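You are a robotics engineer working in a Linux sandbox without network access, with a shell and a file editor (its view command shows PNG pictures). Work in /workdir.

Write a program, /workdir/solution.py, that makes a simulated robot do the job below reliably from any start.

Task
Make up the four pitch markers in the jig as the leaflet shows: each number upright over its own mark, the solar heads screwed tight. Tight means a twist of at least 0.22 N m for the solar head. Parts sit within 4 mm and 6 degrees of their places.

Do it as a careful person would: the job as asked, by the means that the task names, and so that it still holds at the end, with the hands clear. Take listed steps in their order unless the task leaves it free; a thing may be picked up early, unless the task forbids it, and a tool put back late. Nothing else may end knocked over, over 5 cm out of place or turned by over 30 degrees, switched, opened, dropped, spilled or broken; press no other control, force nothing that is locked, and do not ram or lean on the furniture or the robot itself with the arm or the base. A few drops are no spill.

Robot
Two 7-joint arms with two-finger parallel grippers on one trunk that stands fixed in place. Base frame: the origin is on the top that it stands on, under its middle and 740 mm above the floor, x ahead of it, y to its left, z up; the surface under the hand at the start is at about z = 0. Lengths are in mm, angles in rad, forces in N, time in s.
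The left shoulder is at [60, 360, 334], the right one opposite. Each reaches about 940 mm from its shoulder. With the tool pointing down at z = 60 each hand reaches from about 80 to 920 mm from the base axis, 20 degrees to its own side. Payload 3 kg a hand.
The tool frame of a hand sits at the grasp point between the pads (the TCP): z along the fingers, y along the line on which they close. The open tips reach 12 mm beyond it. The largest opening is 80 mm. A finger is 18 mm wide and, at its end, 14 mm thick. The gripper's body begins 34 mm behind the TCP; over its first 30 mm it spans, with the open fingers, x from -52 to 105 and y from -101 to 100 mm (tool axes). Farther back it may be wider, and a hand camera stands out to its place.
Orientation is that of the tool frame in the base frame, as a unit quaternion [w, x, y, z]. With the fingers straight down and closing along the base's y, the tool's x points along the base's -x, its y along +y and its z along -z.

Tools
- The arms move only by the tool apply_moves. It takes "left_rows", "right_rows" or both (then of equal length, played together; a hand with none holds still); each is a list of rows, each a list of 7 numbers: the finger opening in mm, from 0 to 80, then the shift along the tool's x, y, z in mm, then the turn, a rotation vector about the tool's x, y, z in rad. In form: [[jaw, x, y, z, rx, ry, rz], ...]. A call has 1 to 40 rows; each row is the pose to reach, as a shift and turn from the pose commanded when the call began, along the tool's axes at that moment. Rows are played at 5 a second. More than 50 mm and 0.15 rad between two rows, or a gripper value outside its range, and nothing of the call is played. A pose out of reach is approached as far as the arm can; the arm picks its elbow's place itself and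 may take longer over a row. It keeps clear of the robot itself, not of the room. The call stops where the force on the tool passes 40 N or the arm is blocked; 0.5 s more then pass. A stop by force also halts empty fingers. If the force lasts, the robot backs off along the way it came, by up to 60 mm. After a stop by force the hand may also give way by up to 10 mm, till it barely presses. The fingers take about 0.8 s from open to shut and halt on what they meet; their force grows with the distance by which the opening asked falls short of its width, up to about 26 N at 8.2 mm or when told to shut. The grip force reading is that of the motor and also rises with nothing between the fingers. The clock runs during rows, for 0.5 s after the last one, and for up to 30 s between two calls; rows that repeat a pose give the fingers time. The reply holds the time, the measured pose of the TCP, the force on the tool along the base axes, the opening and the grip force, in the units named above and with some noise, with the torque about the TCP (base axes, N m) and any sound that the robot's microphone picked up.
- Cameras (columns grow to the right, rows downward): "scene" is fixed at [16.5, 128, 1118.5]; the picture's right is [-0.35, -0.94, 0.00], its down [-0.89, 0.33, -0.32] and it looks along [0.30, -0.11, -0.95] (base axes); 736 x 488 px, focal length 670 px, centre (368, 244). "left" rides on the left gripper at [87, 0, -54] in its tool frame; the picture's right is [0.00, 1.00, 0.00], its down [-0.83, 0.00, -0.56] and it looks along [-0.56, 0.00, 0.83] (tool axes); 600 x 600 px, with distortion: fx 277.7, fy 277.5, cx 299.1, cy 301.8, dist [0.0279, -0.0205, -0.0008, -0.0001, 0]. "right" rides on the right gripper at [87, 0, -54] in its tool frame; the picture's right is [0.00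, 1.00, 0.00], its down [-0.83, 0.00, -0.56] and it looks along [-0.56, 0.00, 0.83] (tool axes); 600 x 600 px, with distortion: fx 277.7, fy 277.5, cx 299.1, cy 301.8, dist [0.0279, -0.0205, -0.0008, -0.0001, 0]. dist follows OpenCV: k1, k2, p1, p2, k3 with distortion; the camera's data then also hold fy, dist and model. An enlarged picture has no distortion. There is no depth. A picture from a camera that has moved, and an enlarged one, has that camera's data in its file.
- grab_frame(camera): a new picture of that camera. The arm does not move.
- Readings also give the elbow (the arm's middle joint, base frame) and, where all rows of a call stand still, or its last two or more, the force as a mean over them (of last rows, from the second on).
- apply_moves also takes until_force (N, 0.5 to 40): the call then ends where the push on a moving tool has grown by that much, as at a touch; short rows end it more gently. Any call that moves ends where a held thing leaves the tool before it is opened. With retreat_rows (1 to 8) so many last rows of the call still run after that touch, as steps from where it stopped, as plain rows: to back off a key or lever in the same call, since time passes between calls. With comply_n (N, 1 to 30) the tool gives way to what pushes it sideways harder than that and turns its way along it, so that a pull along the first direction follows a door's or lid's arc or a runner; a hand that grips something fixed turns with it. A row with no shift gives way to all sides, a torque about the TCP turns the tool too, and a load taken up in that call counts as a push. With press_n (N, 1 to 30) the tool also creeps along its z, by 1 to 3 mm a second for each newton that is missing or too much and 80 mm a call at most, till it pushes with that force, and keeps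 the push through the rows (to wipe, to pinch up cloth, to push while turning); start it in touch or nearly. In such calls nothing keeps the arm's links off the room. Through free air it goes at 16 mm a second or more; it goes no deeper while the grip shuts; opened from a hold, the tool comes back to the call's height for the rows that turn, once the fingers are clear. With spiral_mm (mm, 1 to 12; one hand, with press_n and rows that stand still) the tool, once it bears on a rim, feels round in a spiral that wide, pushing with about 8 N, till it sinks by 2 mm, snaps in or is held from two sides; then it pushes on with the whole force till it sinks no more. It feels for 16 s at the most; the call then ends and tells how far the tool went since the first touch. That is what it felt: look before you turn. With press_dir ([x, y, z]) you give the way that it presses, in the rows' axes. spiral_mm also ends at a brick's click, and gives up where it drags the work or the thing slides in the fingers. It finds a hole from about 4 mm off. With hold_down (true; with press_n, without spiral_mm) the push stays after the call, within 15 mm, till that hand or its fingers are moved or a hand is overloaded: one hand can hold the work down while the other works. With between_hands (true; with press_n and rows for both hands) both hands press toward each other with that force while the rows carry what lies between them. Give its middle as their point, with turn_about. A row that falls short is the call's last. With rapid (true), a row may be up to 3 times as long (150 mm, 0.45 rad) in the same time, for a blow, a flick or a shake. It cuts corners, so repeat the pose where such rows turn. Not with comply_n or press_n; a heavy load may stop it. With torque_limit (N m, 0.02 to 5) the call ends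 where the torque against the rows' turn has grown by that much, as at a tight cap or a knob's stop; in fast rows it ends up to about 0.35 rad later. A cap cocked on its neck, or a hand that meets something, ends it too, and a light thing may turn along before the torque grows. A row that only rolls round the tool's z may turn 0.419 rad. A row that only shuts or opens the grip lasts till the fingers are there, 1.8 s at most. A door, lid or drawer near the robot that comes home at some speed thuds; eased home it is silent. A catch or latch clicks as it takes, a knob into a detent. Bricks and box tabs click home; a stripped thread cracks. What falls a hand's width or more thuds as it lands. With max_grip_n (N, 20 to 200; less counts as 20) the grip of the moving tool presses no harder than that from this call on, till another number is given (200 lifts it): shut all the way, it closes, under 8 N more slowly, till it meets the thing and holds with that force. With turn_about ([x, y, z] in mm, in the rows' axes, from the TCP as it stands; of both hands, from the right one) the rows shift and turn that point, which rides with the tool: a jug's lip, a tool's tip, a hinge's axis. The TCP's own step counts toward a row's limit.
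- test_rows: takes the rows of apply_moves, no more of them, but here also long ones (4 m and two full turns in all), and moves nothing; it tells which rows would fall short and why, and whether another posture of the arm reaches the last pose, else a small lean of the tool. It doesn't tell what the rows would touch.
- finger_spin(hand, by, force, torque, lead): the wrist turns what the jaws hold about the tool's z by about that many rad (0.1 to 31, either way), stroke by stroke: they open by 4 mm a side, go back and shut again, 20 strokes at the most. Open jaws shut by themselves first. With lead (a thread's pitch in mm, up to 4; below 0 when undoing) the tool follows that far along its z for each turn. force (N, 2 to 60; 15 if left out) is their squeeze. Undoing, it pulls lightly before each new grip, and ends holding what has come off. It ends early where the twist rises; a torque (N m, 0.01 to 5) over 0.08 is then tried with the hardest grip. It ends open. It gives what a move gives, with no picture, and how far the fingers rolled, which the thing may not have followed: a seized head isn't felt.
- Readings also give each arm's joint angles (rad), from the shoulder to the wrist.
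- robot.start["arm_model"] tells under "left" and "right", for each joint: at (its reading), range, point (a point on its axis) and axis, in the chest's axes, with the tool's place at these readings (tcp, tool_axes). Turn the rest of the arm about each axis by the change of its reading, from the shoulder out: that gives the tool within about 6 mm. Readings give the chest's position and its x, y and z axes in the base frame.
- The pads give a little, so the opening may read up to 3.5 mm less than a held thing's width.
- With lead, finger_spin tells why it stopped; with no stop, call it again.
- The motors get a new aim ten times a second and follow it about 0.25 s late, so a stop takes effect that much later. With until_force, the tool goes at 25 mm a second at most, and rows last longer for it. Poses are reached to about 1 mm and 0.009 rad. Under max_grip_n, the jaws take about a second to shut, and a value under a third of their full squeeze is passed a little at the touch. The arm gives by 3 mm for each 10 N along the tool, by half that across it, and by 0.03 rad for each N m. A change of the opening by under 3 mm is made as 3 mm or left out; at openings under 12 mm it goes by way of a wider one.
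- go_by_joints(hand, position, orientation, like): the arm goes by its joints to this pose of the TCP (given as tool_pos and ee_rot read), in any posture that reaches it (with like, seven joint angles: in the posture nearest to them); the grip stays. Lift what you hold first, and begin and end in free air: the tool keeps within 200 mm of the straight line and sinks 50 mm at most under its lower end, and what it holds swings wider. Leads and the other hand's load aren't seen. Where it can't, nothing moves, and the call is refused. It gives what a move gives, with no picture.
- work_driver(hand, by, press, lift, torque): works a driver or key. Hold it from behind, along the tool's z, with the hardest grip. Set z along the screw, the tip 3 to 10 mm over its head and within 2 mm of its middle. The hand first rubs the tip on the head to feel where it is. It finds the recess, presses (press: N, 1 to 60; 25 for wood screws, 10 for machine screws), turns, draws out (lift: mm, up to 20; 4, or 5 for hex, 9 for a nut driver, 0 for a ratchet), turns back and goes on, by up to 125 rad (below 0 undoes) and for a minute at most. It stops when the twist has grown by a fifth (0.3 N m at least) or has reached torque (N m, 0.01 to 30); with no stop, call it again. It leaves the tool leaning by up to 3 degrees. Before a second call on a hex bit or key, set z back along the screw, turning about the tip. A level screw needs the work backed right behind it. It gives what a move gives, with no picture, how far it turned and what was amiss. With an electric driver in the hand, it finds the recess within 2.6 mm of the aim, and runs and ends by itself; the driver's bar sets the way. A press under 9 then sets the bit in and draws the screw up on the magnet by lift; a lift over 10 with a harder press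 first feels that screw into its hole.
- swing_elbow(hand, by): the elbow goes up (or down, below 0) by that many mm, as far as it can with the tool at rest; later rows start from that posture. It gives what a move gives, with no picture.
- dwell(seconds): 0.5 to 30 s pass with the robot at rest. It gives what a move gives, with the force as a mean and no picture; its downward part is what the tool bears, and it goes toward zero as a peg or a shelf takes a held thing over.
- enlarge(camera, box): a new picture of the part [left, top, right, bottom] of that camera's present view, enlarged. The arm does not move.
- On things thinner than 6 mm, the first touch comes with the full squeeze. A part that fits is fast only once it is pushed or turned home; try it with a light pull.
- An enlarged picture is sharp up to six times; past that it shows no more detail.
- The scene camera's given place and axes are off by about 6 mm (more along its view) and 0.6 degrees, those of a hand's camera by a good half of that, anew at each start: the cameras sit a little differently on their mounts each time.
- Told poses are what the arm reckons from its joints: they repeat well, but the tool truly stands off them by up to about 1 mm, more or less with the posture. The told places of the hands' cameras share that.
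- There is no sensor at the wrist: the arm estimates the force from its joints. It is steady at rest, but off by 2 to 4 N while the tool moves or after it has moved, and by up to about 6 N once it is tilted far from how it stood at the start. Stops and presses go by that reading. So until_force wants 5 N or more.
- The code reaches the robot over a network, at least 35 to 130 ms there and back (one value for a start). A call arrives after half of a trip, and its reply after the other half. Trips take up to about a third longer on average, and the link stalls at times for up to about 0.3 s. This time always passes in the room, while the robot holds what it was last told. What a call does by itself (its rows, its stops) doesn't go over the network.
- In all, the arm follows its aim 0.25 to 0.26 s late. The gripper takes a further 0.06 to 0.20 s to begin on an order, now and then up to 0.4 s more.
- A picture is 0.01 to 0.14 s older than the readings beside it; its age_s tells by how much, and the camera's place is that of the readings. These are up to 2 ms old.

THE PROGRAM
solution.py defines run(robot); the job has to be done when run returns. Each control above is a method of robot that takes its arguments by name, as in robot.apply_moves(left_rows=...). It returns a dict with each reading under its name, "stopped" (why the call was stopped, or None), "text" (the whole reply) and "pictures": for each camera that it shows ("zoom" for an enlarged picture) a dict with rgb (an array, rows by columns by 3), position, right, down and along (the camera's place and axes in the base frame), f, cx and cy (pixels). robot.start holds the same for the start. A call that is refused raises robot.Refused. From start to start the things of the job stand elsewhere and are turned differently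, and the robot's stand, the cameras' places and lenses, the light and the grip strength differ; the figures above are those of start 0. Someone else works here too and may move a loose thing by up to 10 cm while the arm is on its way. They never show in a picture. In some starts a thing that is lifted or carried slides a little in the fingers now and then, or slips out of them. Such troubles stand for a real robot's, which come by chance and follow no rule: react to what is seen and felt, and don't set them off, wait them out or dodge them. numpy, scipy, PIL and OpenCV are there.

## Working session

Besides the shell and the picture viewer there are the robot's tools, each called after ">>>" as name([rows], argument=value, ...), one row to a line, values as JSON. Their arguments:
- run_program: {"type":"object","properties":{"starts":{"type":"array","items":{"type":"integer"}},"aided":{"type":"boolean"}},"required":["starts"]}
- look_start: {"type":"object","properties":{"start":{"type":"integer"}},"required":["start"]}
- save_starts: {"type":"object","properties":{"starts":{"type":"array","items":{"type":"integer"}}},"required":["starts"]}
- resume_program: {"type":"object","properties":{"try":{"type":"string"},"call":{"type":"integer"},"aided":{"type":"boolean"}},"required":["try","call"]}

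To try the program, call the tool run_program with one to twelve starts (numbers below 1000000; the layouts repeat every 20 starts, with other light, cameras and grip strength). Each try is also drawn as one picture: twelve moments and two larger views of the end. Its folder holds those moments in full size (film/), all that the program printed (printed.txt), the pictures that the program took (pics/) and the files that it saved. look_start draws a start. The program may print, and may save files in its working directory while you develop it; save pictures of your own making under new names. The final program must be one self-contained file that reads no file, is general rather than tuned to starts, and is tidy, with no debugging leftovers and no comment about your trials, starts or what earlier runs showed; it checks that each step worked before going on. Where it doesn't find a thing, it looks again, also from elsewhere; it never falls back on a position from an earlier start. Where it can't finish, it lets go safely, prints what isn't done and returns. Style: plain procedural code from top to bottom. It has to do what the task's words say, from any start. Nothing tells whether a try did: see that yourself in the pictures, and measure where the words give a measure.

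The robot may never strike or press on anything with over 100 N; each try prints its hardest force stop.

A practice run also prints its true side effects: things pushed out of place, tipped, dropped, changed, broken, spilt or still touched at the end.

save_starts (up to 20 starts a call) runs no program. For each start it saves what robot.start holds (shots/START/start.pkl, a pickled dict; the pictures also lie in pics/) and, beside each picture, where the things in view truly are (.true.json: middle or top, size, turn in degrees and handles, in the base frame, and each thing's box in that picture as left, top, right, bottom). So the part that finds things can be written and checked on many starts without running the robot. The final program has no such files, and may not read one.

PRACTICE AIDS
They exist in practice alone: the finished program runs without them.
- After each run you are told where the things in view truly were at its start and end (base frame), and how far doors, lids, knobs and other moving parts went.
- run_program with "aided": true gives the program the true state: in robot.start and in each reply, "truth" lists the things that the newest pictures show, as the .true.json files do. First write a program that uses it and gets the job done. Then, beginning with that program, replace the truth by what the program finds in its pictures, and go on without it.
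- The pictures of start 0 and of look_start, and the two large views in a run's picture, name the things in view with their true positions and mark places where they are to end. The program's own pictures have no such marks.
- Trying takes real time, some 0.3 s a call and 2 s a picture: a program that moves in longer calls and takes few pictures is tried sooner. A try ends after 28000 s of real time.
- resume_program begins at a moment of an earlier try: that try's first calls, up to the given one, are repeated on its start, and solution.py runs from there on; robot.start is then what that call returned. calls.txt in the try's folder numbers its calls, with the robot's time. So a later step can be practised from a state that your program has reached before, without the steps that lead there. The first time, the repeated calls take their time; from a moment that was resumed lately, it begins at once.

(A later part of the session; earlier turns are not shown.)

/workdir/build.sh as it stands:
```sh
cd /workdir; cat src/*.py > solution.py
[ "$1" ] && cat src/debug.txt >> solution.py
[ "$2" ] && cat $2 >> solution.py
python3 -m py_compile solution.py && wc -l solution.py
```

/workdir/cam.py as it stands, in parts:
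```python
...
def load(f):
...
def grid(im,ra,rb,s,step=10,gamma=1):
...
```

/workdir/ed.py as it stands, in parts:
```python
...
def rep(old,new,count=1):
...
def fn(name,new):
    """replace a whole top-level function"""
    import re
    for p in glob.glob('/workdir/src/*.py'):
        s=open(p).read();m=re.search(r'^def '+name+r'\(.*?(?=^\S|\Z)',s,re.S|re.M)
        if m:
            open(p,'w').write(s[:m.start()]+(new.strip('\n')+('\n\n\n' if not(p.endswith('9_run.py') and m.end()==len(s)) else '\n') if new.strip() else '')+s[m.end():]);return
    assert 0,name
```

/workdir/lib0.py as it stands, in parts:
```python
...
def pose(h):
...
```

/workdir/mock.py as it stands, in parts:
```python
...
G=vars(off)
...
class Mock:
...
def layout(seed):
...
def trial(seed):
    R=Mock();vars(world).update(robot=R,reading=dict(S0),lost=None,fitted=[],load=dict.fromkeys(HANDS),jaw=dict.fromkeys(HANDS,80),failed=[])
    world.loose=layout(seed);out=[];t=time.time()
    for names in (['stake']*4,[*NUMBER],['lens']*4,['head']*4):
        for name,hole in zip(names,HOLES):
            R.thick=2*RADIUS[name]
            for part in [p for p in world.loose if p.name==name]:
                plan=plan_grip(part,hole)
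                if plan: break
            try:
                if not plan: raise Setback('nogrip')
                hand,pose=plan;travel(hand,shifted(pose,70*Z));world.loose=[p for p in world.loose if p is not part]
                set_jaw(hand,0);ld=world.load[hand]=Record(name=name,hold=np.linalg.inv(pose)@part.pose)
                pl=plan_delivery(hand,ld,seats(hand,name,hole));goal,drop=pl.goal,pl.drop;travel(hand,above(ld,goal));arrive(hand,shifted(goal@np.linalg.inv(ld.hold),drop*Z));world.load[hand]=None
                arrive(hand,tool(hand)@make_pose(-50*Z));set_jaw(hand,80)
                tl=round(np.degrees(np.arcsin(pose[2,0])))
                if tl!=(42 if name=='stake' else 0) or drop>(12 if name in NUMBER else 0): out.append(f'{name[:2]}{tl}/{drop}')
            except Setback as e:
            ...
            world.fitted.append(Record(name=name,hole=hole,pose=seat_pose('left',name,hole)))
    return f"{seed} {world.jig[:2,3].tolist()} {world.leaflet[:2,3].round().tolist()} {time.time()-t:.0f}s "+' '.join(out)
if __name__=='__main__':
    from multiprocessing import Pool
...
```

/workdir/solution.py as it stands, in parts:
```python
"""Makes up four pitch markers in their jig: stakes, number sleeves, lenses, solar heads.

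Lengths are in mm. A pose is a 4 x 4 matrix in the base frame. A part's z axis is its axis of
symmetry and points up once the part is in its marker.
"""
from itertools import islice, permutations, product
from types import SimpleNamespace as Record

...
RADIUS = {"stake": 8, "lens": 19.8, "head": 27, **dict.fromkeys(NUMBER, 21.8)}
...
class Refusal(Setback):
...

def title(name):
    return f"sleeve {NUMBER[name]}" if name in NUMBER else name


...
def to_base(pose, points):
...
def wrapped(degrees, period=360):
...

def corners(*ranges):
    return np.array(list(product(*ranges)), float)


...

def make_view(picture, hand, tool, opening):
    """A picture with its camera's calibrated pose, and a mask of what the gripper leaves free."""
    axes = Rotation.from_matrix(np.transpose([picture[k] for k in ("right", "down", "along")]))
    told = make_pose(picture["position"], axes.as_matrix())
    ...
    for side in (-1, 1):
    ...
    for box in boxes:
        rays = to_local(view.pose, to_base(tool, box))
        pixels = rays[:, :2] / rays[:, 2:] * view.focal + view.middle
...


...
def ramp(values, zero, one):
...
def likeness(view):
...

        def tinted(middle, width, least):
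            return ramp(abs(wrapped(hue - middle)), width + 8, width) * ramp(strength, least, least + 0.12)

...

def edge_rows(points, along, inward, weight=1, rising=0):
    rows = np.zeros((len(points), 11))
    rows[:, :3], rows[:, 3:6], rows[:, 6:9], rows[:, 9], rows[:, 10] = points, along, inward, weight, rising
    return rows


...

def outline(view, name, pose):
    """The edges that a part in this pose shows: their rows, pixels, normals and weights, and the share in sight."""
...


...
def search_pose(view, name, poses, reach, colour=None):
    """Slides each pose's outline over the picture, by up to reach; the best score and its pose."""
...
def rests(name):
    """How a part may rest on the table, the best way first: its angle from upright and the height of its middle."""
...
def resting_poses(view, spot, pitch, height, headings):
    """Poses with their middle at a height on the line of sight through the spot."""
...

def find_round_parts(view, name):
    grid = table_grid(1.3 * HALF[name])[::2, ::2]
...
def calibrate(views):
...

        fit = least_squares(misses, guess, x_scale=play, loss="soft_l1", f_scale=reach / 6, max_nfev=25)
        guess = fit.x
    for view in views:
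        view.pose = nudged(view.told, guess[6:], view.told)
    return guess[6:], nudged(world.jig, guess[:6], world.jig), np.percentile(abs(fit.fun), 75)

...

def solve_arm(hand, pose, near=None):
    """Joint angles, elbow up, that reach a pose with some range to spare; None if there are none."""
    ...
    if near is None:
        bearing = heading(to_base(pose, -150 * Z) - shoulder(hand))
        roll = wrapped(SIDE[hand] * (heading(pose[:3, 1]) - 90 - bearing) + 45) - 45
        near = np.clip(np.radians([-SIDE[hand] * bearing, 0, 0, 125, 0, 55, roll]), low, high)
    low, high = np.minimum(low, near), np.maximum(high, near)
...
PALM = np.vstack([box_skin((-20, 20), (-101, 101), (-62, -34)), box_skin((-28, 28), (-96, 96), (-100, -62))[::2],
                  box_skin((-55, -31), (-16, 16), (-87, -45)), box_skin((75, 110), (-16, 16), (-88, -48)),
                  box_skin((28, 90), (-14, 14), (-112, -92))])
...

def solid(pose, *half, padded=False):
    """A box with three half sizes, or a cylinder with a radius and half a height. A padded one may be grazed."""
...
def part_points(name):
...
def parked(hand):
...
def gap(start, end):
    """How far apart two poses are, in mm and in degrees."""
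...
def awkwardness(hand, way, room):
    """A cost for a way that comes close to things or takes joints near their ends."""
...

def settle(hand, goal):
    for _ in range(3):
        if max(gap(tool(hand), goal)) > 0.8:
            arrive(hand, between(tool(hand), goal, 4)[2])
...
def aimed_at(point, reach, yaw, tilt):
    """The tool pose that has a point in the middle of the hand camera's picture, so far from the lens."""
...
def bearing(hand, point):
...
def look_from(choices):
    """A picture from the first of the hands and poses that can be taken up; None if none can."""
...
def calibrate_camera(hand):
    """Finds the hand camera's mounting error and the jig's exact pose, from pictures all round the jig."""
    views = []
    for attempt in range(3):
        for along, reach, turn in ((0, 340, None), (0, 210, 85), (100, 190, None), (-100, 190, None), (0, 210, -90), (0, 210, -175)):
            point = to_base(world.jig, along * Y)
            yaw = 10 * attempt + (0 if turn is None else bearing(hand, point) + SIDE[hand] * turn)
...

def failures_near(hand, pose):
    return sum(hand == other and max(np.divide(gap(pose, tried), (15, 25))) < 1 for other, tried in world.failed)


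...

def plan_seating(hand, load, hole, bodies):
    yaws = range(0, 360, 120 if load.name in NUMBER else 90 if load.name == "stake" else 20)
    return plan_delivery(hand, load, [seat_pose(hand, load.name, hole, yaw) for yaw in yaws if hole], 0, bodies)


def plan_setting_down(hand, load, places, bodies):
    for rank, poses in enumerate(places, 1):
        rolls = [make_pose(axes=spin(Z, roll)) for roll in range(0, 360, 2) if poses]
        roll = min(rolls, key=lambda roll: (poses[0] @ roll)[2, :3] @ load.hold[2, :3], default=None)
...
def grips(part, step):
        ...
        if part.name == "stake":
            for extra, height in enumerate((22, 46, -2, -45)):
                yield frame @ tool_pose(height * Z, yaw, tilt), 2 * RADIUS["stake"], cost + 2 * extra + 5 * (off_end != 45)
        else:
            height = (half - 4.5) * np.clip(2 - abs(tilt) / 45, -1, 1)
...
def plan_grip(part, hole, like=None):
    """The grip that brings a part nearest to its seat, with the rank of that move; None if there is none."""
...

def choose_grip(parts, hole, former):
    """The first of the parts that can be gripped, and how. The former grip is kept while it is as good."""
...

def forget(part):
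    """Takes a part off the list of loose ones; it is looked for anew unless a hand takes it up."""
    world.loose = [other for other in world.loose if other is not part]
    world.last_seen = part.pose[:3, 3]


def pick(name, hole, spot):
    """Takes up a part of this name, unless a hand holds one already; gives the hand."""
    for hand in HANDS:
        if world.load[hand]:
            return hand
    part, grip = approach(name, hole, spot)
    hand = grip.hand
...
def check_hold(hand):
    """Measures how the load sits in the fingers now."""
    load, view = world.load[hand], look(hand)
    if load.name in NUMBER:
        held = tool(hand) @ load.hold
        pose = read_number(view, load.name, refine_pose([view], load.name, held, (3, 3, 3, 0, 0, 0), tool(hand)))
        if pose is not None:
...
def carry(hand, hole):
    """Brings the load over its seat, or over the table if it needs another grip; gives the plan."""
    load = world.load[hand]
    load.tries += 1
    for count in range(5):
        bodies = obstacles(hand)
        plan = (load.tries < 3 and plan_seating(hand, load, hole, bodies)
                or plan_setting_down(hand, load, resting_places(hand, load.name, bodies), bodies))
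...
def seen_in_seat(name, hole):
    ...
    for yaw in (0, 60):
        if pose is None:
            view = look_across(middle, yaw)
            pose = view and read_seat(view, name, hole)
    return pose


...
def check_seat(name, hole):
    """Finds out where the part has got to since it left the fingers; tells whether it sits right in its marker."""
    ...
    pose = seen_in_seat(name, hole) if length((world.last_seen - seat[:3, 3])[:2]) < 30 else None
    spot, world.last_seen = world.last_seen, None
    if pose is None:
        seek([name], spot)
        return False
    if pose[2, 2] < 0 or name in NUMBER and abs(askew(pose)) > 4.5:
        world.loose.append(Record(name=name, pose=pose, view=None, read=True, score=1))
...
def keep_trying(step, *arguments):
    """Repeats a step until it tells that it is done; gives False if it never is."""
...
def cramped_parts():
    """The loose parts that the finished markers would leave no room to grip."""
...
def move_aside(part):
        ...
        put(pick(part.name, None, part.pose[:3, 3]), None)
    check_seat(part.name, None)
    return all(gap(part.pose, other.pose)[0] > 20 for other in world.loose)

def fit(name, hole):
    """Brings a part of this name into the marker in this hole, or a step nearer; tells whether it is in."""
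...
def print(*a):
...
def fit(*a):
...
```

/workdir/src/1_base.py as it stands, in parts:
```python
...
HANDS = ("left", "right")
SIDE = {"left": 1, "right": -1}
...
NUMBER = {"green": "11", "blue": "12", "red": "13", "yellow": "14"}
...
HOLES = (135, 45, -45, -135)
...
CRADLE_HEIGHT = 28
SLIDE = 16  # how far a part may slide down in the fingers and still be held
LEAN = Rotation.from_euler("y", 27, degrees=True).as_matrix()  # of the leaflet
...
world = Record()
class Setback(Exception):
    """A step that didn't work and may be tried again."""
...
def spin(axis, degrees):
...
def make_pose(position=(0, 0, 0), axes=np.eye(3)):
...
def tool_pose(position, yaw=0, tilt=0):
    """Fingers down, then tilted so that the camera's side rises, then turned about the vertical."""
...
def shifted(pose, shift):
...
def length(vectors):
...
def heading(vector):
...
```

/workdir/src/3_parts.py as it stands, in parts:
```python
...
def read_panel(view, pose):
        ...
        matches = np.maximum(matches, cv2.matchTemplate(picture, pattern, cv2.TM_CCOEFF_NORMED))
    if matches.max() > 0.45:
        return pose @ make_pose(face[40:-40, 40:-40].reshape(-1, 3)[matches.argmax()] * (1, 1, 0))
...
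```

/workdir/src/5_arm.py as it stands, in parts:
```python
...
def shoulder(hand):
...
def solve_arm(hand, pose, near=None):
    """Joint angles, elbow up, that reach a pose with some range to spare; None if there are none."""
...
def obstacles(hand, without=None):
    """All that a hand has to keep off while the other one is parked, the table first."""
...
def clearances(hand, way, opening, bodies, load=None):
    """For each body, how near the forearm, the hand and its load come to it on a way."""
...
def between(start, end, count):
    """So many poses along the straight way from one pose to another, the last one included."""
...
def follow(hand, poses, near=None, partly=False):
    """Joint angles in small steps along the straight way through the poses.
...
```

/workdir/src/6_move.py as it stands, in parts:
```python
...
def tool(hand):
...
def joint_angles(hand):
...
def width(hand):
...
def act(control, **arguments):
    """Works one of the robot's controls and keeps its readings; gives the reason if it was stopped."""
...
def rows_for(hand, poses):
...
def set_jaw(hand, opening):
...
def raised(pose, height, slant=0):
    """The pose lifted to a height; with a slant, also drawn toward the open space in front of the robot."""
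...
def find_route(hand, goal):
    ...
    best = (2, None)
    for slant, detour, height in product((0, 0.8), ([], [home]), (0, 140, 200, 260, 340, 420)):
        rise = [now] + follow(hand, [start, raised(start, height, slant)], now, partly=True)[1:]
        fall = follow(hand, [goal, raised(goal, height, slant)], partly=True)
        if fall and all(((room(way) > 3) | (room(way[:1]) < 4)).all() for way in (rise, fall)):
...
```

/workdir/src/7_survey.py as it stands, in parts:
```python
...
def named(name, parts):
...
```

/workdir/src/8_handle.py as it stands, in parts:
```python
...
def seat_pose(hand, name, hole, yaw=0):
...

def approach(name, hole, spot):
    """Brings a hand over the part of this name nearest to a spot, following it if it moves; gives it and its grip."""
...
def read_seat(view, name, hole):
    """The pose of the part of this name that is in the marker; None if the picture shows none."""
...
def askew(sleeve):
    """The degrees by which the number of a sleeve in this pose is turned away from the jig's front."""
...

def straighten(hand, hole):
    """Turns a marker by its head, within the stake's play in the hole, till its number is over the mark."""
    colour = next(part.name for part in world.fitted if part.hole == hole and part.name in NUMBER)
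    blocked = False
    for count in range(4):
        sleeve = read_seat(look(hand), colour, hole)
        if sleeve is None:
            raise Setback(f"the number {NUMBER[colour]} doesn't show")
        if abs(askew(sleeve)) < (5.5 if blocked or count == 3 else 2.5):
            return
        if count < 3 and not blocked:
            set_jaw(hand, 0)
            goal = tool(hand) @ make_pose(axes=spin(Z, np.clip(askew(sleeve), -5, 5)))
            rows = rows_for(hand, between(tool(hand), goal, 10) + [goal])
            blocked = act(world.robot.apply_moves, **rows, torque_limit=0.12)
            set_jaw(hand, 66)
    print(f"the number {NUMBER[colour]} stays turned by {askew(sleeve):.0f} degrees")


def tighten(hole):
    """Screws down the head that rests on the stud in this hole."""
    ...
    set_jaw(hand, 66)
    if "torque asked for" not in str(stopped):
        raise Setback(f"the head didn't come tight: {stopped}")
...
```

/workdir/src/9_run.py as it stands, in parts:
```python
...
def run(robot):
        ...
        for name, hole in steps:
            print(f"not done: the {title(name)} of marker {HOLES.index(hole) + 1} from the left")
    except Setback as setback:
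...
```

```bash
cd /workdir && export OMP_NUM_THREADS=1 && python3 - <<'E'
from ed import *
rep("if matches.max() > 0.45:","if matches.max() > 0.55:")
fn('straighten','''
def straighten(hand, hole):
    """Turns a marker by its head, within the stake's play in the hole, till its number is over the mark."""
    colour = next(part.name for part in world.fitted if part.hole == hole and part.name in NUMBER)
    angles = []
    while True:
        sleeve = read_seat(look(hand), colour, hole)
        if sleeve is None:
            raise Setback(f"the number {NUMBER[colour]} doesn't show")
        angles.append(askew(sleeve))
        turn = angles[-1] - min(angles[0] + PLAY, 0)  # turning further back would undo the head
        if abs(turn) < 2.5 or len(angles) == 5:
            break
        set_jaw(hand, 0)
        goal = tool(hand) @ make_pose(axes=spin(Z, np.clip(turn, -5, 5)))
        act(world.robot.apply_moves, **rows_for(hand, between(tool(hand), goal, 10) + [goal]), torque_limit=0.12)
        set_jaw(hand, 66)
    if abs(angles[-1]) > 5.5:
        print(f"the number {NUMBER[colour]} stays turned by {angles[-1]:.0f} degrees")
''')
rep('''SLIDE = 16''','''PLAY = 7  # degrees that a stake can turn in its hole
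SLIDE = 16''')
E
cat > mock2.py <<'E'
import mock,off
from mock import *
def trial(seed):
    R=Mock();out=[];t=time.time();S={}
    R.finger_spin=lambda **k:R.rep('torque asked for')
    def survey():
        world.cradle=[];world.loose=layout(seed)
        for p in world.loose: p.read=True;p.view=None
        world.cradle=[make_pose(p.pose[:3,3],spin(Z,heading(p.pose[:3,2]))) for p in named('stake',world.loose)]
        return list(NUMBER)
    def look(h): world.view=Record(hand=h);return world.view
    def note_parts(v):
        for p in world.loose: p.view=v
    def seek(names,spot):
        if S.get('lost') and not any(world.load.values()): world.loose+=S.pop('lost')
    def forget_(p): S.setdefault('lost',[]).append(p);F['forget'](p)
    def approach_(*a):
        p,g=F['approach'](*a);R.thick=g.span;S['p']=p
        if g.rank or g.cost>(22 if p.name=='stake' else 12): out.append(f'{p.name[:2]}{p.pose[:2,3].round().astype(int).tolist()}{"A" if a[1] is None else ""}r{g.rank}c{g.cost:.0f}')
        return p,g
    def put_(*a): S.pop('lost',0);F['put'](*a)
    def pr(x):
        x=str(x)[:8] if 'not done' in str(x) else f'**{x} {np.round(world.last_seen[:2]) if world.last_seen is not None else ""}**'
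        if x not in out: out.append(x)
    G.update(survey=survey,look=look,note_parts=note_parts,seek=seek,forget=forget_,approach=approach_,put=put_,print=pr,check_hold=lambda h:0,straighten=lambda *a:0,seen_in_seat=lambda n,h:seat_pose('left',n,h))
    try: run(R)
    except Exception:
        import traceback;out.append(traceback.format_exc()[-400:])
    return f"{seed} {world.jig[:2,3].tolist()} {world.leaflet[:2,3].round().tolist()} {time.time()-t:.0f}s "+' '.join(out)
F=dict(G)
if __name__=='__main__':
    from multiprocessing import Pool
    for r in Pool(2).imap(trial,range(int(sys.argv[1]),int(sys.argv[2]))): sys.stdout.write(r+'\n');sys.stdout.flush()
E
timeout 3000 python3 mock2.py 0 40 > o1.txt 2>&1; cat o1.txt
```

```text
Still running in the background as job /tmp/bash_jobs.1000/45c4eb24093d (pid 2477).
```

```bash
cd /workdir && sleep 500; cat o1.txt | cut -c1-260
```

```text
0 [374.0, 30.0] [568.0, -62.0] 94s le[305, 78]Ar1c1
1 [324.0, -20.0] [566.0, -91.0] 82s 
2 [374.0, -120.0] [570.0, -57.0] 82s 
3 [374.0, -220.0] [566.0, -160.0] 88s 
4 [374.0, 180.0] [585.0, 275.0] 73s 
5 [374.0, 80.0] [606.0, 83.0] 75s 
6 [324.0, -20.0] [523.0, -46.0] 100s ye[260, -155]Ar1c0
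7 [374.0, 30.0] [612.0, 85.0] 67s 
8 [374.0, -70.0] [618.0, -106.0] 80s 
9 [324.0, 180.0] [519.0, 201.0] 75s 
10 [374.0, 180.0] [564.0, 246.0] 79s 
11 [274.0, -120.0] [484.0, -100.0] 218s **the right arm has no free way ** not done
12 [374.0, -120.0] [615.0, -182.0] 75s 
13 [374.0, 180.0] [609.0, 242.0] 80s 
14 [274.0, 80.0] [474.0, 121.0] 97s 
15 [374.0, 30.0] [606.0, -1.0] 104s he[274, -3]Ar1c6
16 [374.0, -20.0] [579.0, -101.0] 81s 
17 [374.0, 80.0] [560.0, 92.0] 84s 
18 [374.0, -70.0] [599.0, -114.0] 80s 
19 [374.0, -70.0] [614.0, -115.0] 82s 
20 [374.0, -120.0] [581.0, -196.0] 79s 
21 [324.0, 80.0] [541.0, 122.0] 84s 
22 [374.0, -70.0] [563.0, -152.0] 190s **the right arm has no free way ** he[717, -399]r0c17
23 [274.0, 30.0] [494.0, -44.0] 138s le[215, -134]Ar1c1 he[184, 61]Ar1c5
24 [324.0, -70.0] [527.0, -55.0] 102s he[208, -444]Ar1c19
25 [374.0, -120.0] [549.0, -177.0] 78s 
26 [374.0, -20.0] [565.0, -106.0] 78s 
27 [274.0, 30.0] [471.0, -46.0] 121s he[197, -112]Ar1c5
28 [374.0, 80.0] [611.0, 133.0] 78s 
29 [374.0, -220.0] [584.0, -216.0] 96s le[228, -306]Ar1c5
30 [274.0, -120.0] [479.0, -202.0] 101s **the head can't be reached from above ** not done
31 [374.0, 180.0] [554.0, 215.0] 73s 
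32 [374.0, -120.0] [589.0, -145.0] 107s he[305, -175]Ar1c4 st[446, 320]r0c22
33 [374.0, -20.0] [589.0, 62.0] 75s 
```

```bash
cd /workdir && export OMP_NUM_THREADS=1; sleep 200; tail -6 o1.txt | cut -c1-200; python3 - <<'E'
from off import *
o={}
for d in sorted(glob.glob('runs/0[23]*')):
    f=glob.glob(d+'/state*')
    if f: s=pickle.load(open(f[0],'rb'));o[int(d.split('start')[1])%20]=(*s['jig'][:2,3].round().astype(int).tolist(),int(s['leaflet'][0,3]-s['jig'][0,3]))
print(sorted(o.items()))
E
cat > t33.py <<'E'
from mock2 import *
import mock2
def worst(h,way,B,ld=None,w=80):
    r=clearances(h,way,w,B,ld);i=r.argmin();return (int(i),round(r[i]))
fr=find_route
def spy(h,goal):
    try: return fr(h,goal)
    except Setback:
        P=lambda *a:sys.stdout.write(' '.join(map(str,a))+'\n')
        B=obstacles(h);now=joint_angles(h);ld=world.load[h];w=width(h)
        P(len(world.fitted),ld and ld.name,tool(h)[:3,3].round(),tool(h)[:3,2].round(2),now.round(2),goal[:3,3].round(),worst(h,[now],B,ld,w))
        home=solve_arm(h, tool_pose(shoulder(h) + (360, -60 * SIDE[h], 90)))
        for slant,z in product((0,.8),(0,140,200,260,340,420)):
            rise=[now]+follow(h,[tool(h),raised(tool(h),z,slant)],now,True)[1:];fall=follow(h,[goal,raised(goal,z,slant)],partly=True)
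            P(slant,z,len(rise),worst(h,rise,B,ld,w),len(fall),worst(h,fall,B,ld,w),worst(h,np.linspace(rise[-1],fall[-1],12),B,ld,w),worst(h,np.linspace(rise[-1],home,12),B,ld,w))
        raise SystemExit
G['find_route']=spy
trial(int(sys.argv[1]))
E
timeout 300 python3 t33.py 11
```

```text
34 [274.0, -120.0] [510.0, -171.0] 105s le[68, -184]Ar1c15 **the head can't be reached from above ** not done
35 [274.0, -70.0] [481.0, 17.0] 84s 
36 [324.0, -120.0] [527.0, -41.0] 97s ye[229, -273]Ar1c5
37 [274.0, 30.0] [495.0, -56.0] 82s 
38 [274.0, -20.0] [466.0, 24.0] 84s 
39 [374.0, -20.0] [587.0, -93.0] 76s 
[(0, (374, -20, 222)), (1, (375, -20, 213)), (2, (375, 81, 237)), (3, (374, 180, 181)), (4, (375, -19, 208)), (5, (374, -20, 214)), (6, (374, -20, 222)), (7, (273, -70, 226)), (8, (374, 80, 201)), (9, (323, -70, 216)), (10, (374, 80, 186)), (11, (375, 80, 204)), (12, (374, 80, 241)), (13, (324, 30, 224)), (14, (375, -219, 229)), (15, (374, -20, 214)), (16, (374, -20, 221)), (17, (374, -220, 226)), (18, (374, -20, 222)), (19, (324, 29, 183))]
0 None [574. -88. 344.] [ 0.  0. -1.] [ 0.4   0.09  0.09  1.92 -0.01  1.13  0.49] [ 657. -396.   93.] (0, 40)
0 0 2 (0, 40) 2 (8, 3) (8, -48) (0, 40)
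0 140 2 (0, 40) 3 (8, 3) (8, -44) (0, 40)
0 200 2 (0, 40) 6 (11, -2) (8, -38) (0, 40)
0 260 2 (0, 40) 8 (11, -2) (8, -33) (0, 40)
0 340 2 (0, 40) 12 (11, -2) (8, -28) (0, 40)
0 420 5 (0, 40) 15 (11, -2) (8, -28) (0, 40)
0.8 0 2 (0, 40) 2 (8, 3) (8, -48) (0, 40)
0.8 140 2 (0, 40) 4 (11, -10) (11, -31) (0, 40)
0.8 200 2 (0, 40) 7 (11, -10) (11, -10) (0, 40)
0.8 260 2 (0, 40) 10 (11, -10) (11, -8) (0, 40)
0.8 340 2 (0, 40) 15 (11, -10) (0, 40) (0, 40)
0.8 420 5 (0, 40) 18 (11, -10) (0, 40) (0, 40)
```

```bash
cd /workdir && export OMP_NUM_THREADS=1; python3 - <<'E'
from ed import *
fn('raised','''
def raised(pose, height, toward=None):
    """The pose lifted to a height, straight up or slanting toward a point."""
    aside = 0 * Z if toward is None else (toward - pose[:3, 3]) * (1, 1, 0)
    return shifted(pose, max(height - pose[2, 3], 0) * (Z + 0.8 * aside / max(length(aside), 200)))
''')
rep("for slant, detour, height in product((0, 0.8), ([], [home]), (0, 140, 200, 260, 340, 420)):",
"""open_spaces = (None, (420, 0, 0), (420, -1000, 0), (420, 1000, 0))
    for toward, detour, height in product(open_spaces, ([], [home]), (0, 140, 200, 260, 340, 420)):""")
rep("raised(start, height, slant)","raised(start, height, toward)")
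rep("raised(goal, height, slant)","raised(goal, height, toward)")
E
cat > t34.py <<'E'
from t22 import *
world.jig=make_pose((274,-120,50));world.leaflet=make_pose((479,-202,0));world.jig_for=dict.fromkeys(HANDS,world.jig)
world.fitted=[Record(name=n,hole=h,pose=seat_pose('left',n,h)) for n in('stake','red','lens','head') for h in HOLES]
for hand,yaw in product(HANDS,range(0,360,30)):
    pose = tool_pose(seat_pose(hand, "head", -135)[:3, 3] + 8.5 * Z, yaw)
    way = follow(hand, [shifted(pose, 50 * Z)] + [pose @ make_pose(axes=spin(Z, turn)) for turn in (0, -30, 30)])
    if way: print(hand,yaw,worst(hand,way,obstacles(hand),None,66))
E
python3 t34.py; timeout 500 python3 mock2.py 11 12 & timeout 500 python3 mock2.py 22 23; wait
```

```text
left 0 [(29, -5, (62, 145)), (61, 6, (27, 9.0))]
left 120 [(29, -5, (62, 145)), (61, 6, (27, 9.0))]
left 150 [(29, -5, (62, 145)), (61, 6, (27, 9.0))]
left 180 [(29, -5, (62, 145)), (61, 6, (27, 9.0))]
left 210 [(29, -5, (62, 145)), (61, 6, (27, 9.0))]
left 240 [(29, -5, (62, 145)), (61, 6, (27, 9.0))]
left 270 [(29, -5, (62, 145)), (61, 6, (27, 9.0))]
left 300 [(29, -5, (62, 145)), (61, 6, (27, 9.0))]
left 330 [(29, -5, (62, 145)), (61, 6, (27, 9.0))]
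22 [374.0, -70.0] [563.0, -152.0] 93s he[717, -399]Ar1c24
```

```bash
cd /workdir && export OMP_NUM_THREADS=1; python3 - <<'E'
from ed import *
rep('''    spot, world.last_seen = world.last_seen, None
    if pose is None:
        seek([name], spot)
        return False
''','''    if pose is None:
        find_again(name)
        return False
    world.last_seen = None
''')
rep('''    check_seat(part.name, None)
''','''    find_again(part.name)
''')
fn('forget','')
rep('''def choose_grip(''','''def forget(part):
    """Takes a part off the list of loose ones; it is looked for anew unless a hand takes it up."""
    world.loose = [other for other in world.loose if other is not part]
    world.last_seen = part.pose[:3, 3]


def find_again(name):
    spot, world.last_seen = world.last_seen, None
    seek([name], spot)


def choose_grip(''')
E
./build.sh; python3 -m pyflakes solution.py 2>&1 | head; awk 'length>120{print FNR": "$0}' solution.py; python3 - <<'E'
import ast,re
s=open('/workdir/solution.py').read();t=ast.parse(s)
for n in t.body:
    names=[n.name] if hasattr(n,'name') else [x.id for g in getattr(n,'targets',[]) for x in ast.walk(g) if isinstance(x,ast.Name)] or [a.asname or a.name for a in getattr(n,'names',[])]
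    for k in names:
        if len(re.findall(r'\b'+k+r'\b',s))<2: print('unused',k)
pos={n.name:n.lineno for n in t.body if isinstance(n,ast.FunctionDef)}
for n in t.body:
    if isinstance(n,ast.FunctionDef):
        L={x.id for x in ast.walk(n) if isinstance(x,ast.Name) and isinstance(x.ctx,ast.Load)};S={x.id for x in ast.walk(n) if isinstance(x,ast.Name) and isinstance(x.ctx,ast.Store)}|{a.arg for a in n.args.args}
        if S-L-{'_'}: print(n.name,'unused',S-L-{'_'})
        if S&set(pos): print(n.name,'shadows',S&set(pos))
        if f:=[k for k in L-S if pos.get(k,0)>n.lineno]: print(n.name,'forward',f)
E
```

```text
1512 solution.py
python3.13: No module named pyflakes
462:             other, lying = search_pose(view, name, resting_poses(view, grid[index], *rests(name)[1], range(0, 180, 12)), 14)
487:     """The loose parts that a picture shows, known ones and new ones. Of two finds that overlap, the better one counts."""
571:             seen.append((view, pixels + offsets[:, None] * normals, normals, trust * (holes if reach > 2 else rows[:, 9])))
670:     links = ((points[1], points[2], 66), (points[3], points[4], 72), (points[4] - 70 * axes[5], points[4] + 70 * axes[5], 56),
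738:     points = np.vstack([PALM, finger, finger * (1, -1, 1)] + ([to_base(load.hold, part_points(load.name))] if load else []))
999:         for along, reach, turn in ((0, 340, None), (0, 210, 85), (100, 190, None), (-100, 190, None), (0, 210, -90), (0, 210, -175)):
1002:             view = look_from((hand, aimed_at(point, reach + more, yaw, tilt)) for more in (0, 60) for tilt in (0, 15, 30))
1036:     world.cradle = [make_pose(part.pose[:3, 3], spin(Z, heading(part.pose[:3, 2]))) for part in named("stake", world.loose)]
1049:             missing = [name for name in names if len(named(name, world.loose + world.fitted)) < (1 if name in NUMBER else 4)]
1063:     """For each way in which a part may rest: poses on the open table in which the hand can grip it anew, nearer its top."""
1133:                 yield frame @ tool_pose(height * Z, yaw, tilt), 2 * RADIUS["stake"], cost + 2 * extra + 5 * (off_end != 45)
1167:     for (_, cost, pose, span), hand in product(sorted(options, key=lambda option: option[0]), [like.hand] if like else HANDS):
1424:             cost = awkwardness(hand, way, room) + 5 * failures_near(hand, pose) + min(sum(gap(tool(hand), pose)) / 300, 2)
1498:                        mount={hand: np.zeros(6) for hand in HANDS}, load=dict.fromkeys(HANDS), jaw=dict.fromkeys(HANDS, 80))
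unused run
make_view shadows {'tool'}
likeness forward ['width']
outline forward ['behind_jig']
find_round_parts forward ['on_table']
find_stakes forward ['on_table']
find_parts forward ['part_solids', 'steepness', 'distance']
calibrate shadows {'fit'}
solve_arm shadows {'bearing'}
survey forward ['named', 'seek']
```

```bash
cd /workdir && export OMP_NUM_THREADS=1; cp -r src src_035; python3 - <<'E'
from ed import *
import re,glob
def get(name):
    for p in glob.glob('/workdir/src/*.py'):
        m=re.search(r'^def '+name+r'\(.*?(?=^\S|\Z)',open(p).read(),re.S|re.M)
        if m: return m[0].rstrip('\n')+'\n\n\n'
def move(names,before):
    t=''
    for n in names: t+=get(n);fn(n,'')
    rep(before,t+before)
move(['solid','distance','profile','part_solids','part_points'],'def corners(');move(['corners'],'def solid(')
move(['named'],'def title(')
move(['behind_jig'],'def outline(')
move(['steepness','on_table'],'def find_round_parts(')
move(['seek'],'def survey(')
rep('''            other, lying = search_pose(view, name, resting_poses(view, grid[index], *rests(name)[1], range(0, 180, 12)), 14)
''','''            on_its_side = resting_poses(view, grid[index], *rests(name)[1], range(0, 180, 12))
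            other, lying = search_pose(view, name, on_its_side, 14)
''')
rep("The loose parts that a picture shows, known ones and new ones. Of two finds that overlap, the better one counts.","The loose parts that a picture shows, known and new. Of two finds that overlap, the better one counts.")
rep('''            seen.append((view, pixels + offsets[:, None] * normals, normals, trust * (holes if reach > 2 else rows[:, 9])))
''','''            trust = trust * (holes if reach > 2 else rows[:, 9])
            seen.append((view, pixels + offsets[:, None] * normals, normals, trust))
''')
rep('''(points[3], points[4], 72), (points[4] - 70 * axes[5], points[4] + 70 * axes[5], 56),
''','''(points[3], points[4], 72),
             (points[4] - 70 * axes[5], points[4] + 70 * axes[5], 56),
''')
rep('''    points = np.vstack([PALM, finger, finger * (1, -1, 1)] + ([to_base(load.hold, part_points(load.name))] if load else []))
''','''    held = [to_base(load.hold, part_points(load.name))] if load else []
    points = np.vstack([PALM, finger, finger * (1, -1, 1), *held])
''')
rep('''    views = []
    for attempt in range(3):
        for along, reach, turn in ((0, 340, None), (0, 210, 85), (100, 190, None), (-100, 190, None), (0, 210, -90), (0, 210, -175)):
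''','''    stations = ((0, 340, None), (0, 210, 85), (100, 190, None), (-100, 190, None), (0, 210, -90), (0, 210, -175))
    views = []
    for attempt in range(3):
        for along, reach, turn in stations:
''')
rep('''view = look_from((hand, aimed_at(point, reach + more, yaw, tilt)) for more in (0, 60) for tilt in (0, 15, 30))''',
'''view = look_from((hand, aimed_at(point, reach + more, yaw, tilt))
                             for more, tilt in product((0, 60), (0, 15, 30)))''')
rep('''heading(part.pose[:3, 2]))) for part in named("stake", world.loose)]''','''heading(part.pose[:3, 2])))
                    for part in named("stake", world.loose)]''')
rep('''            missing = [name for name in names if len(named(name, world.loose + world.fitted)) < (1 if name in NUMBER else 4)]
''','''            known = world.loose + world.fitted
            missing = [name for name in names if len(named(name, known)) < (1 if name in NUMBER else 4)]
''')
rep("For each way in which a part may rest: poses on the open table in which the hand can grip it anew, nearer its top.","For each way in which a part may rest: poses on the open table in which the hand can grip it nearer its top.")
rep('''            for extra, height in enumerate((22, 46, -2, -45)):
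                yield frame @ tool_pose(height * Z, yaw, tilt), 2 * RADIUS["stake"], cost + 2 * extra + 5 * (off_end != 45)
''','''            cost += 5 * (off_end != 45)
            for extra, height in enumerate((22, 46, -2, -45)):
                yield frame @ tool_pose(height * Z, yaw, tilt), 2 * RADIUS["stake"], cost + 2 * extra
''')
rep('''    for (_, cost, pose, span), hand in product(sorted(options, key=lambda option: option[0]), [like.hand] if like else HANDS):
''','''    options.sort(key=lambda option: option[0])
    for (_, cost, pose, span), hand in product(options, [like.hand] if like else HANDS):
''')
rep('''            cost = awkwardness(hand, way, room) + 5 * failures_near(hand, pose) + min(sum(gap(tool(hand), pose)) / 300, 2)
''','''            cost = awkwardness(hand, way, room) + 5 * failures_near(hand, pose)
            cost += min(sum(gap(tool(hand), pose)) / 300, 2)
''')
rep("def make_view(picture, hand, tool, opening):","def make_view(picture, hand, hand_pose, opening):")
rep("to_base(tool, box)","to_base(hand_pose, box)")
rep('''def tinted(middle, width, least):
            return ramp(abs(wrapped(hue - middle)), width + 8, width)''','''def tinted(middle, spread, least):
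            return ramp(abs(wrapped(hue - middle)), spread + 8, spread)''')
rep("fit = least_squares(","result = least_squares(");rep("guess = fit.x","guess = result.x");rep("abs(fit.fun)","abs(result.fun)")
rep('''        bearing = heading(to_base(pose, -150 * Z) - shoulder(hand))
        roll = wrapped(SIDE[hand] * (heading(pose[:3, 1]) - 90 - bearing) + 45) - 45
        near = np.clip(np.radians([-SIDE[hand] * bearing,''','''        yaw = bearing(hand, to_base(pose, -150 * Z))
        roll = wrapped(SIDE[hand] * (heading(pose[:3, 1]) - 90 - yaw) + 45) - 45
        near = np.clip(np.radians([-SIDE[hand] * yaw,''')
move(['bearing'],'def solve_arm(')
fn('run','''
def begin(robot):
    """Starts the record of all that is known about the robot and the work."""
    world.robot, world.reading = robot, dict(robot.start)
    world.jaw, world.load = dict.fromkeys(HANDS, 80), dict.fromkeys(HANDS)
    world.mount, world.cast = dict.fromkeys(HANDS, np.zeros(6)), {}  # each hand camera's errors of place and colour
    world.jig, world.jig_for = None, {}  # the jig's pose, and the same as each arm reckons it
    world.leaflet, world.cradle = None, []
    world.loose, world.fitted = [], []
    world.view = None  # the newest picture
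    world.last_seen = None  # the place of a part that is neither held nor on a list
    world.upset = set()  # the names of parts that may have fallen over
    world.aim, world.failed = None, []  # the hand and pose being tried, and those that haven't worked in this step


def run(robot):
    begin(robot)
    try:
        colours = survey()
        for part in cramped_parts():
            if plan_grip(part, None):
                keep_trying(move_aside, part)
        steps = list(zip(["stake"] * 4 + list(colours) + ["lens"] * 4 + ["head"] * 4, HOLES * 4))
        while steps and keep_trying(fit, *steps[0]):
            steps.pop(0)
        for name, hole in steps:
            print(f"not done: the {title(name)} of marker {HOLES.index(hole) + 1} from the left")
    except Setback as setback:
        print(f"no marker is done: {setback}")
    for hand in sorted(HANDS, key=lambda hand: tool(hand)[2, 3]):
        keep_trying(stand_clear, hand)
''')
rep('''"""Makes up four pitch markers in their jig: stakes, number sleeves, lenses, solar heads.

''','''"""Makes up four pitch markers in their jig: stakes, number sleeves, lenses, solar heads.

The hand cameras find the jig, are calibrated on it and find the loose parts. Then, in the leaflet's
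order, each part is looked at, picked up, set in and checked in a picture; each head is screwed tight.
One arm works while the other is parked. A part that has moved or fallen is looked for and taken anew.

''')
rep('''def edge_rows(points, along, inward, weight=1, rising=0):
''','''def edge_rows(points, along, inward, weight=1, rising=0):
    """Bits of edge, one a row: point, direction, inner side, weight, and whether the inner side is brighter."""
''')
rep('''def failures_near(hand, pose):
''','''def failures_near(hand, pose):
    """How often about this pose has been tried in vain in the present step."""
''')
rep('''def plan_seating(hand, load, hole, bodies):
''','''def plan_seating(hand, load, hole, bodies):
    """The best way into the marker in this hole; None if there is none, or no hole is given."""
''')
rep('''def plan_setting_down(hand, load, places, bodies):
''','''def plan_setting_down(hand, load, places, bodies):
    """The best way onto the table, as nearly upright as the grip allows; None if there is none."""
''')
rep('''def settle(hand, goal):
''','''def settle(hand, goal):
    """Takes up the small error that a move leaves."""
''')
rep('''"""Measures how the load sits in the fingers now."""''','''"""Reads anew how a sleeve's number stands in the fingers."""''')
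rep('''    load, view = world.load[hand], look(hand)
    if load.name in NUMBER:
        held = tool(hand) @ load.hold
''','''    load = world.load[hand]
    if load.name in NUMBER:
        view = look(hand)
        held = tool(hand) @ load.hold
''')
E
./build.sh; awk 'length>120{print FNR": "$0}' solution.py; grep -n -B3 -A2 '^# -----' solution.py | grep -c '^[0-9]*-$'; python3 - <<'E'
import re
s=open('/workdir/solution.py').read()
print(len(re.findall(r'\n\n\n\n',s)),[m[0] for m in re.finditer(r'[^\n]{0,20}[^\n]\n?\ndef \w+',s)], re.findall(r'[^\n]\n?\n# ---.*',s))
E
```

```text
1545 solution.py
30
0 ['------------ geometry\n\ndef spin', '------------ pictures\n\ndef make_view', '---- seeing the parts\n\ndef edge_rows', 'e jig and the leaflet\n\ndef find_jig', '- reach and clearance\n\ndef arm_frames', '-------------- moving\n\ndef tool', '------- looking round\n\ndef aimed_at', '------ planning grips\n\ndef seat_pose', '- picking and placing\n\ndef forget', '------------- the job\n\ndef keep_trying'] []
```

```bash
cd /workdir; ./build.sh; md5sum solution.py; cp solution.py v/clean_v1.py
```

```text
1545 solution.py
c56a5a659fedec8bccc90e7bc4f16da3  solution.py
```

>>> run_program(starts=[107,103])

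```text
start 107: the program ran to its end; ended at 1161 s after 457 calls; force stops 0; side effects: none; picture: runs/036_start107/film.png
truly, at the start (base frame, mm): marker stake middle [404.0, 290.0, 28.0], turned -102.0 degrees; green number sleeve middle [71.0, 170.0, 25.0], turned 42.0 degrees; marker lens middle [166.0, -250.0, 14.0], turned -160.0 degrees; marker stake middle [394.0, 241.0, 28.0], turned -102.0 degrees; blue number sleeve middle [175.0, 172.0, 25.0], turned 175.0 degrees; marker lens middle [249.0, -371.0, 14.0], turned -64.0 degrees; marker stake middle [384.0, 192.0, 28.0], turned -102.0 degrees; red number sleeve middle [101.0, 53.0, 25.0], turned -111.0 degrees; marker lens middle [412.0, -65.0, 14.0], turned 158.0 degrees; marker stake middle [374.0, 143.0, 28.0], turned -102.0 degrees; yellow number sleeve middle [424.0, 9.0, 25.0], turned -62.0 degrees; marker lens middle [365.0, -532.0, 14.0], turned -177.0 degrees; solar head middle [36.0, -209.0, 9.0], turned 65.0 degrees; solar head middle [330.0, -362.0, 9.0], turned -174.0 degrees; solar head middle [437.0, -306.0, 9.0], turned -4.0 degrees; solar head middle [416.0, -146.0, 9.0], turned -155.0 degrees
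truly, at the end (base frame, mm): green number sleeve middle [274.0, 65.0, 80.0], turned 148.0 degrees; marker lens middle [274.0, -205.0, 119.0], turned -160.0 degrees; marker stake middle [274.0, -115.0, 73.0], turned 91.0 degrees; blue number sleeve middle [274.0, -26.0, 80.0], turned 148.0 degrees; marker lens middle [274.0, -26.0, 119.0], turned -65.0 degrees; marker stake middle [274.0, -25.0, 73.0], turned 0.0 degrees; red number sleeve middle [273.0, -115.0, 80.0], turned 151.0 degrees; marker lens middle [274.0, 65.0, 119.0], turned -165.0 degrees; marker stake middle [274.0, 65.0, 73.0], turned 86.0 degrees; yellow number sleeve middle [274.0, -205.0, 80.0], turned -90.0 degrees; marker lens middle [273.0, -115.0, 119.0], turned -131.0 degrees; solar head middle [274.0, -25.0, 142.0], turned -27.0 degrees; solar head middle [274.0, -205.0, 142.0], turned -126.0 degrees; solar head middle [274.0, -115.0, 142.0], turned 41.0 degrees; solar head middle [274.0, 65.0, 142.0], turned -154.0 degrees
the right arm has no free way

start 103: the program ran to its end; ended at 1176 s after 445 calls; force stops 0; side effects: none; picture: runs/036_start103/film.png
truly, at the start (base frame, mm): marker stake middle [386.0, 619.0, 28.0], turned -80.0 degrees; green number sleeve middle [469.0, 153.0, 25.0], turned -78.0 degrees; marker lens middle [271.0, -21.0, 14.0], turned 132.0 degrees; marker stake middle [394.0, 570.0, 28.0], turned -80.0 degrees; blue number sleeve middle [502.0, 226.0, 25.0], turned -81.0 degrees; marker lens middle [272.0, 135.0, 14.0], turned 36.0 degrees; marker stake middle [403.0, 521.0, 28.0], turned -80.0 degrees; red number sleeve middle [497.0, -60.0, 25.0], turned -160.0 degrees; marker lens middle [187.0, 13.0, 14.0], turned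 81.0 degrees; marker stake middle [412.0, 472.0, 28.0], turned -80.0 degrees; marker lens middle [303.0, -91.0, 14.0], turned 177.0 degrees; solar head middle [187.0, -252.0, 9.0], turned 69.0 degrees; solar head middle [465.0, 58.0, 9.0], turned -158.0 degrees; solar head middle [349.0, -238.0, 9.0], turned -135.0 degrees; solar head middle [575.0, -282.0, 9.0], turned -118.0 degrees; marker leaflet middle [650.0, 127.0, 133.0], turned -88.0 degrees
truly, at the end (base frame, mm): marker stake middle [374.0, 45.0, 73.0], turned -4.0 degrees; green number sleeve middle [375.0, 315.0, 80.0], turned 25.0 degrees; marker lens middle [374.0, 225.0, 119.0], turned -144.0 degrees; blue number sleeve middle [373.0, 225.0, 80.0], turned -87.0 degrees; marker lens middle [374.0, 315.0, 119.0], turned 33.0 degrees; red number sleeve middle [374.0, 135.0, 80.0], turned 150.0 degrees; marker lens middle [374.0, 135.0, 119.0], turned -39.0 degrees; marker stake middle [374.0, 315.0, 73.0], turned 86.0 degrees; yellow number sleeve middle [374.0, 45.0, 80.0], turned 29.0 degrees; marker lens middle [374.0, 45.0, 119.0], turned -107.0 degrees; solar head middle [374.0, 135.0, 142.0], turned -20.0 degrees; solar head middle [374.0, 315.0, 142.0], turned 49.0 degrees; solar head middle [374.0, 225.0, 142.0], turned -84.0 degrees; solar head middle [374.0, 45.0, 142.0], turned -112.0 degrees
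the sleeve 11 slipped out of the fingers
```

```bash
cd /workdir && md5sum solution.py v/clean_v1.py && wc -l src/*.py
```

```text
c56a5a659fedec8bccc90e7bc4f16da3  solution.py
c56a5a659fedec8bccc90e7bc4f16da3  v/clean_v1.py
  150 src/1_base.py
  128 src/2_pictures.py
  281 src/3_parts.py
   93 src/4_room.py
  152 src/5_arm.py
  146 src/6_move.py
  119 src/7_survey.py
  396 src/8_handle.py
   80 src/9_run.py
 1545 total
```

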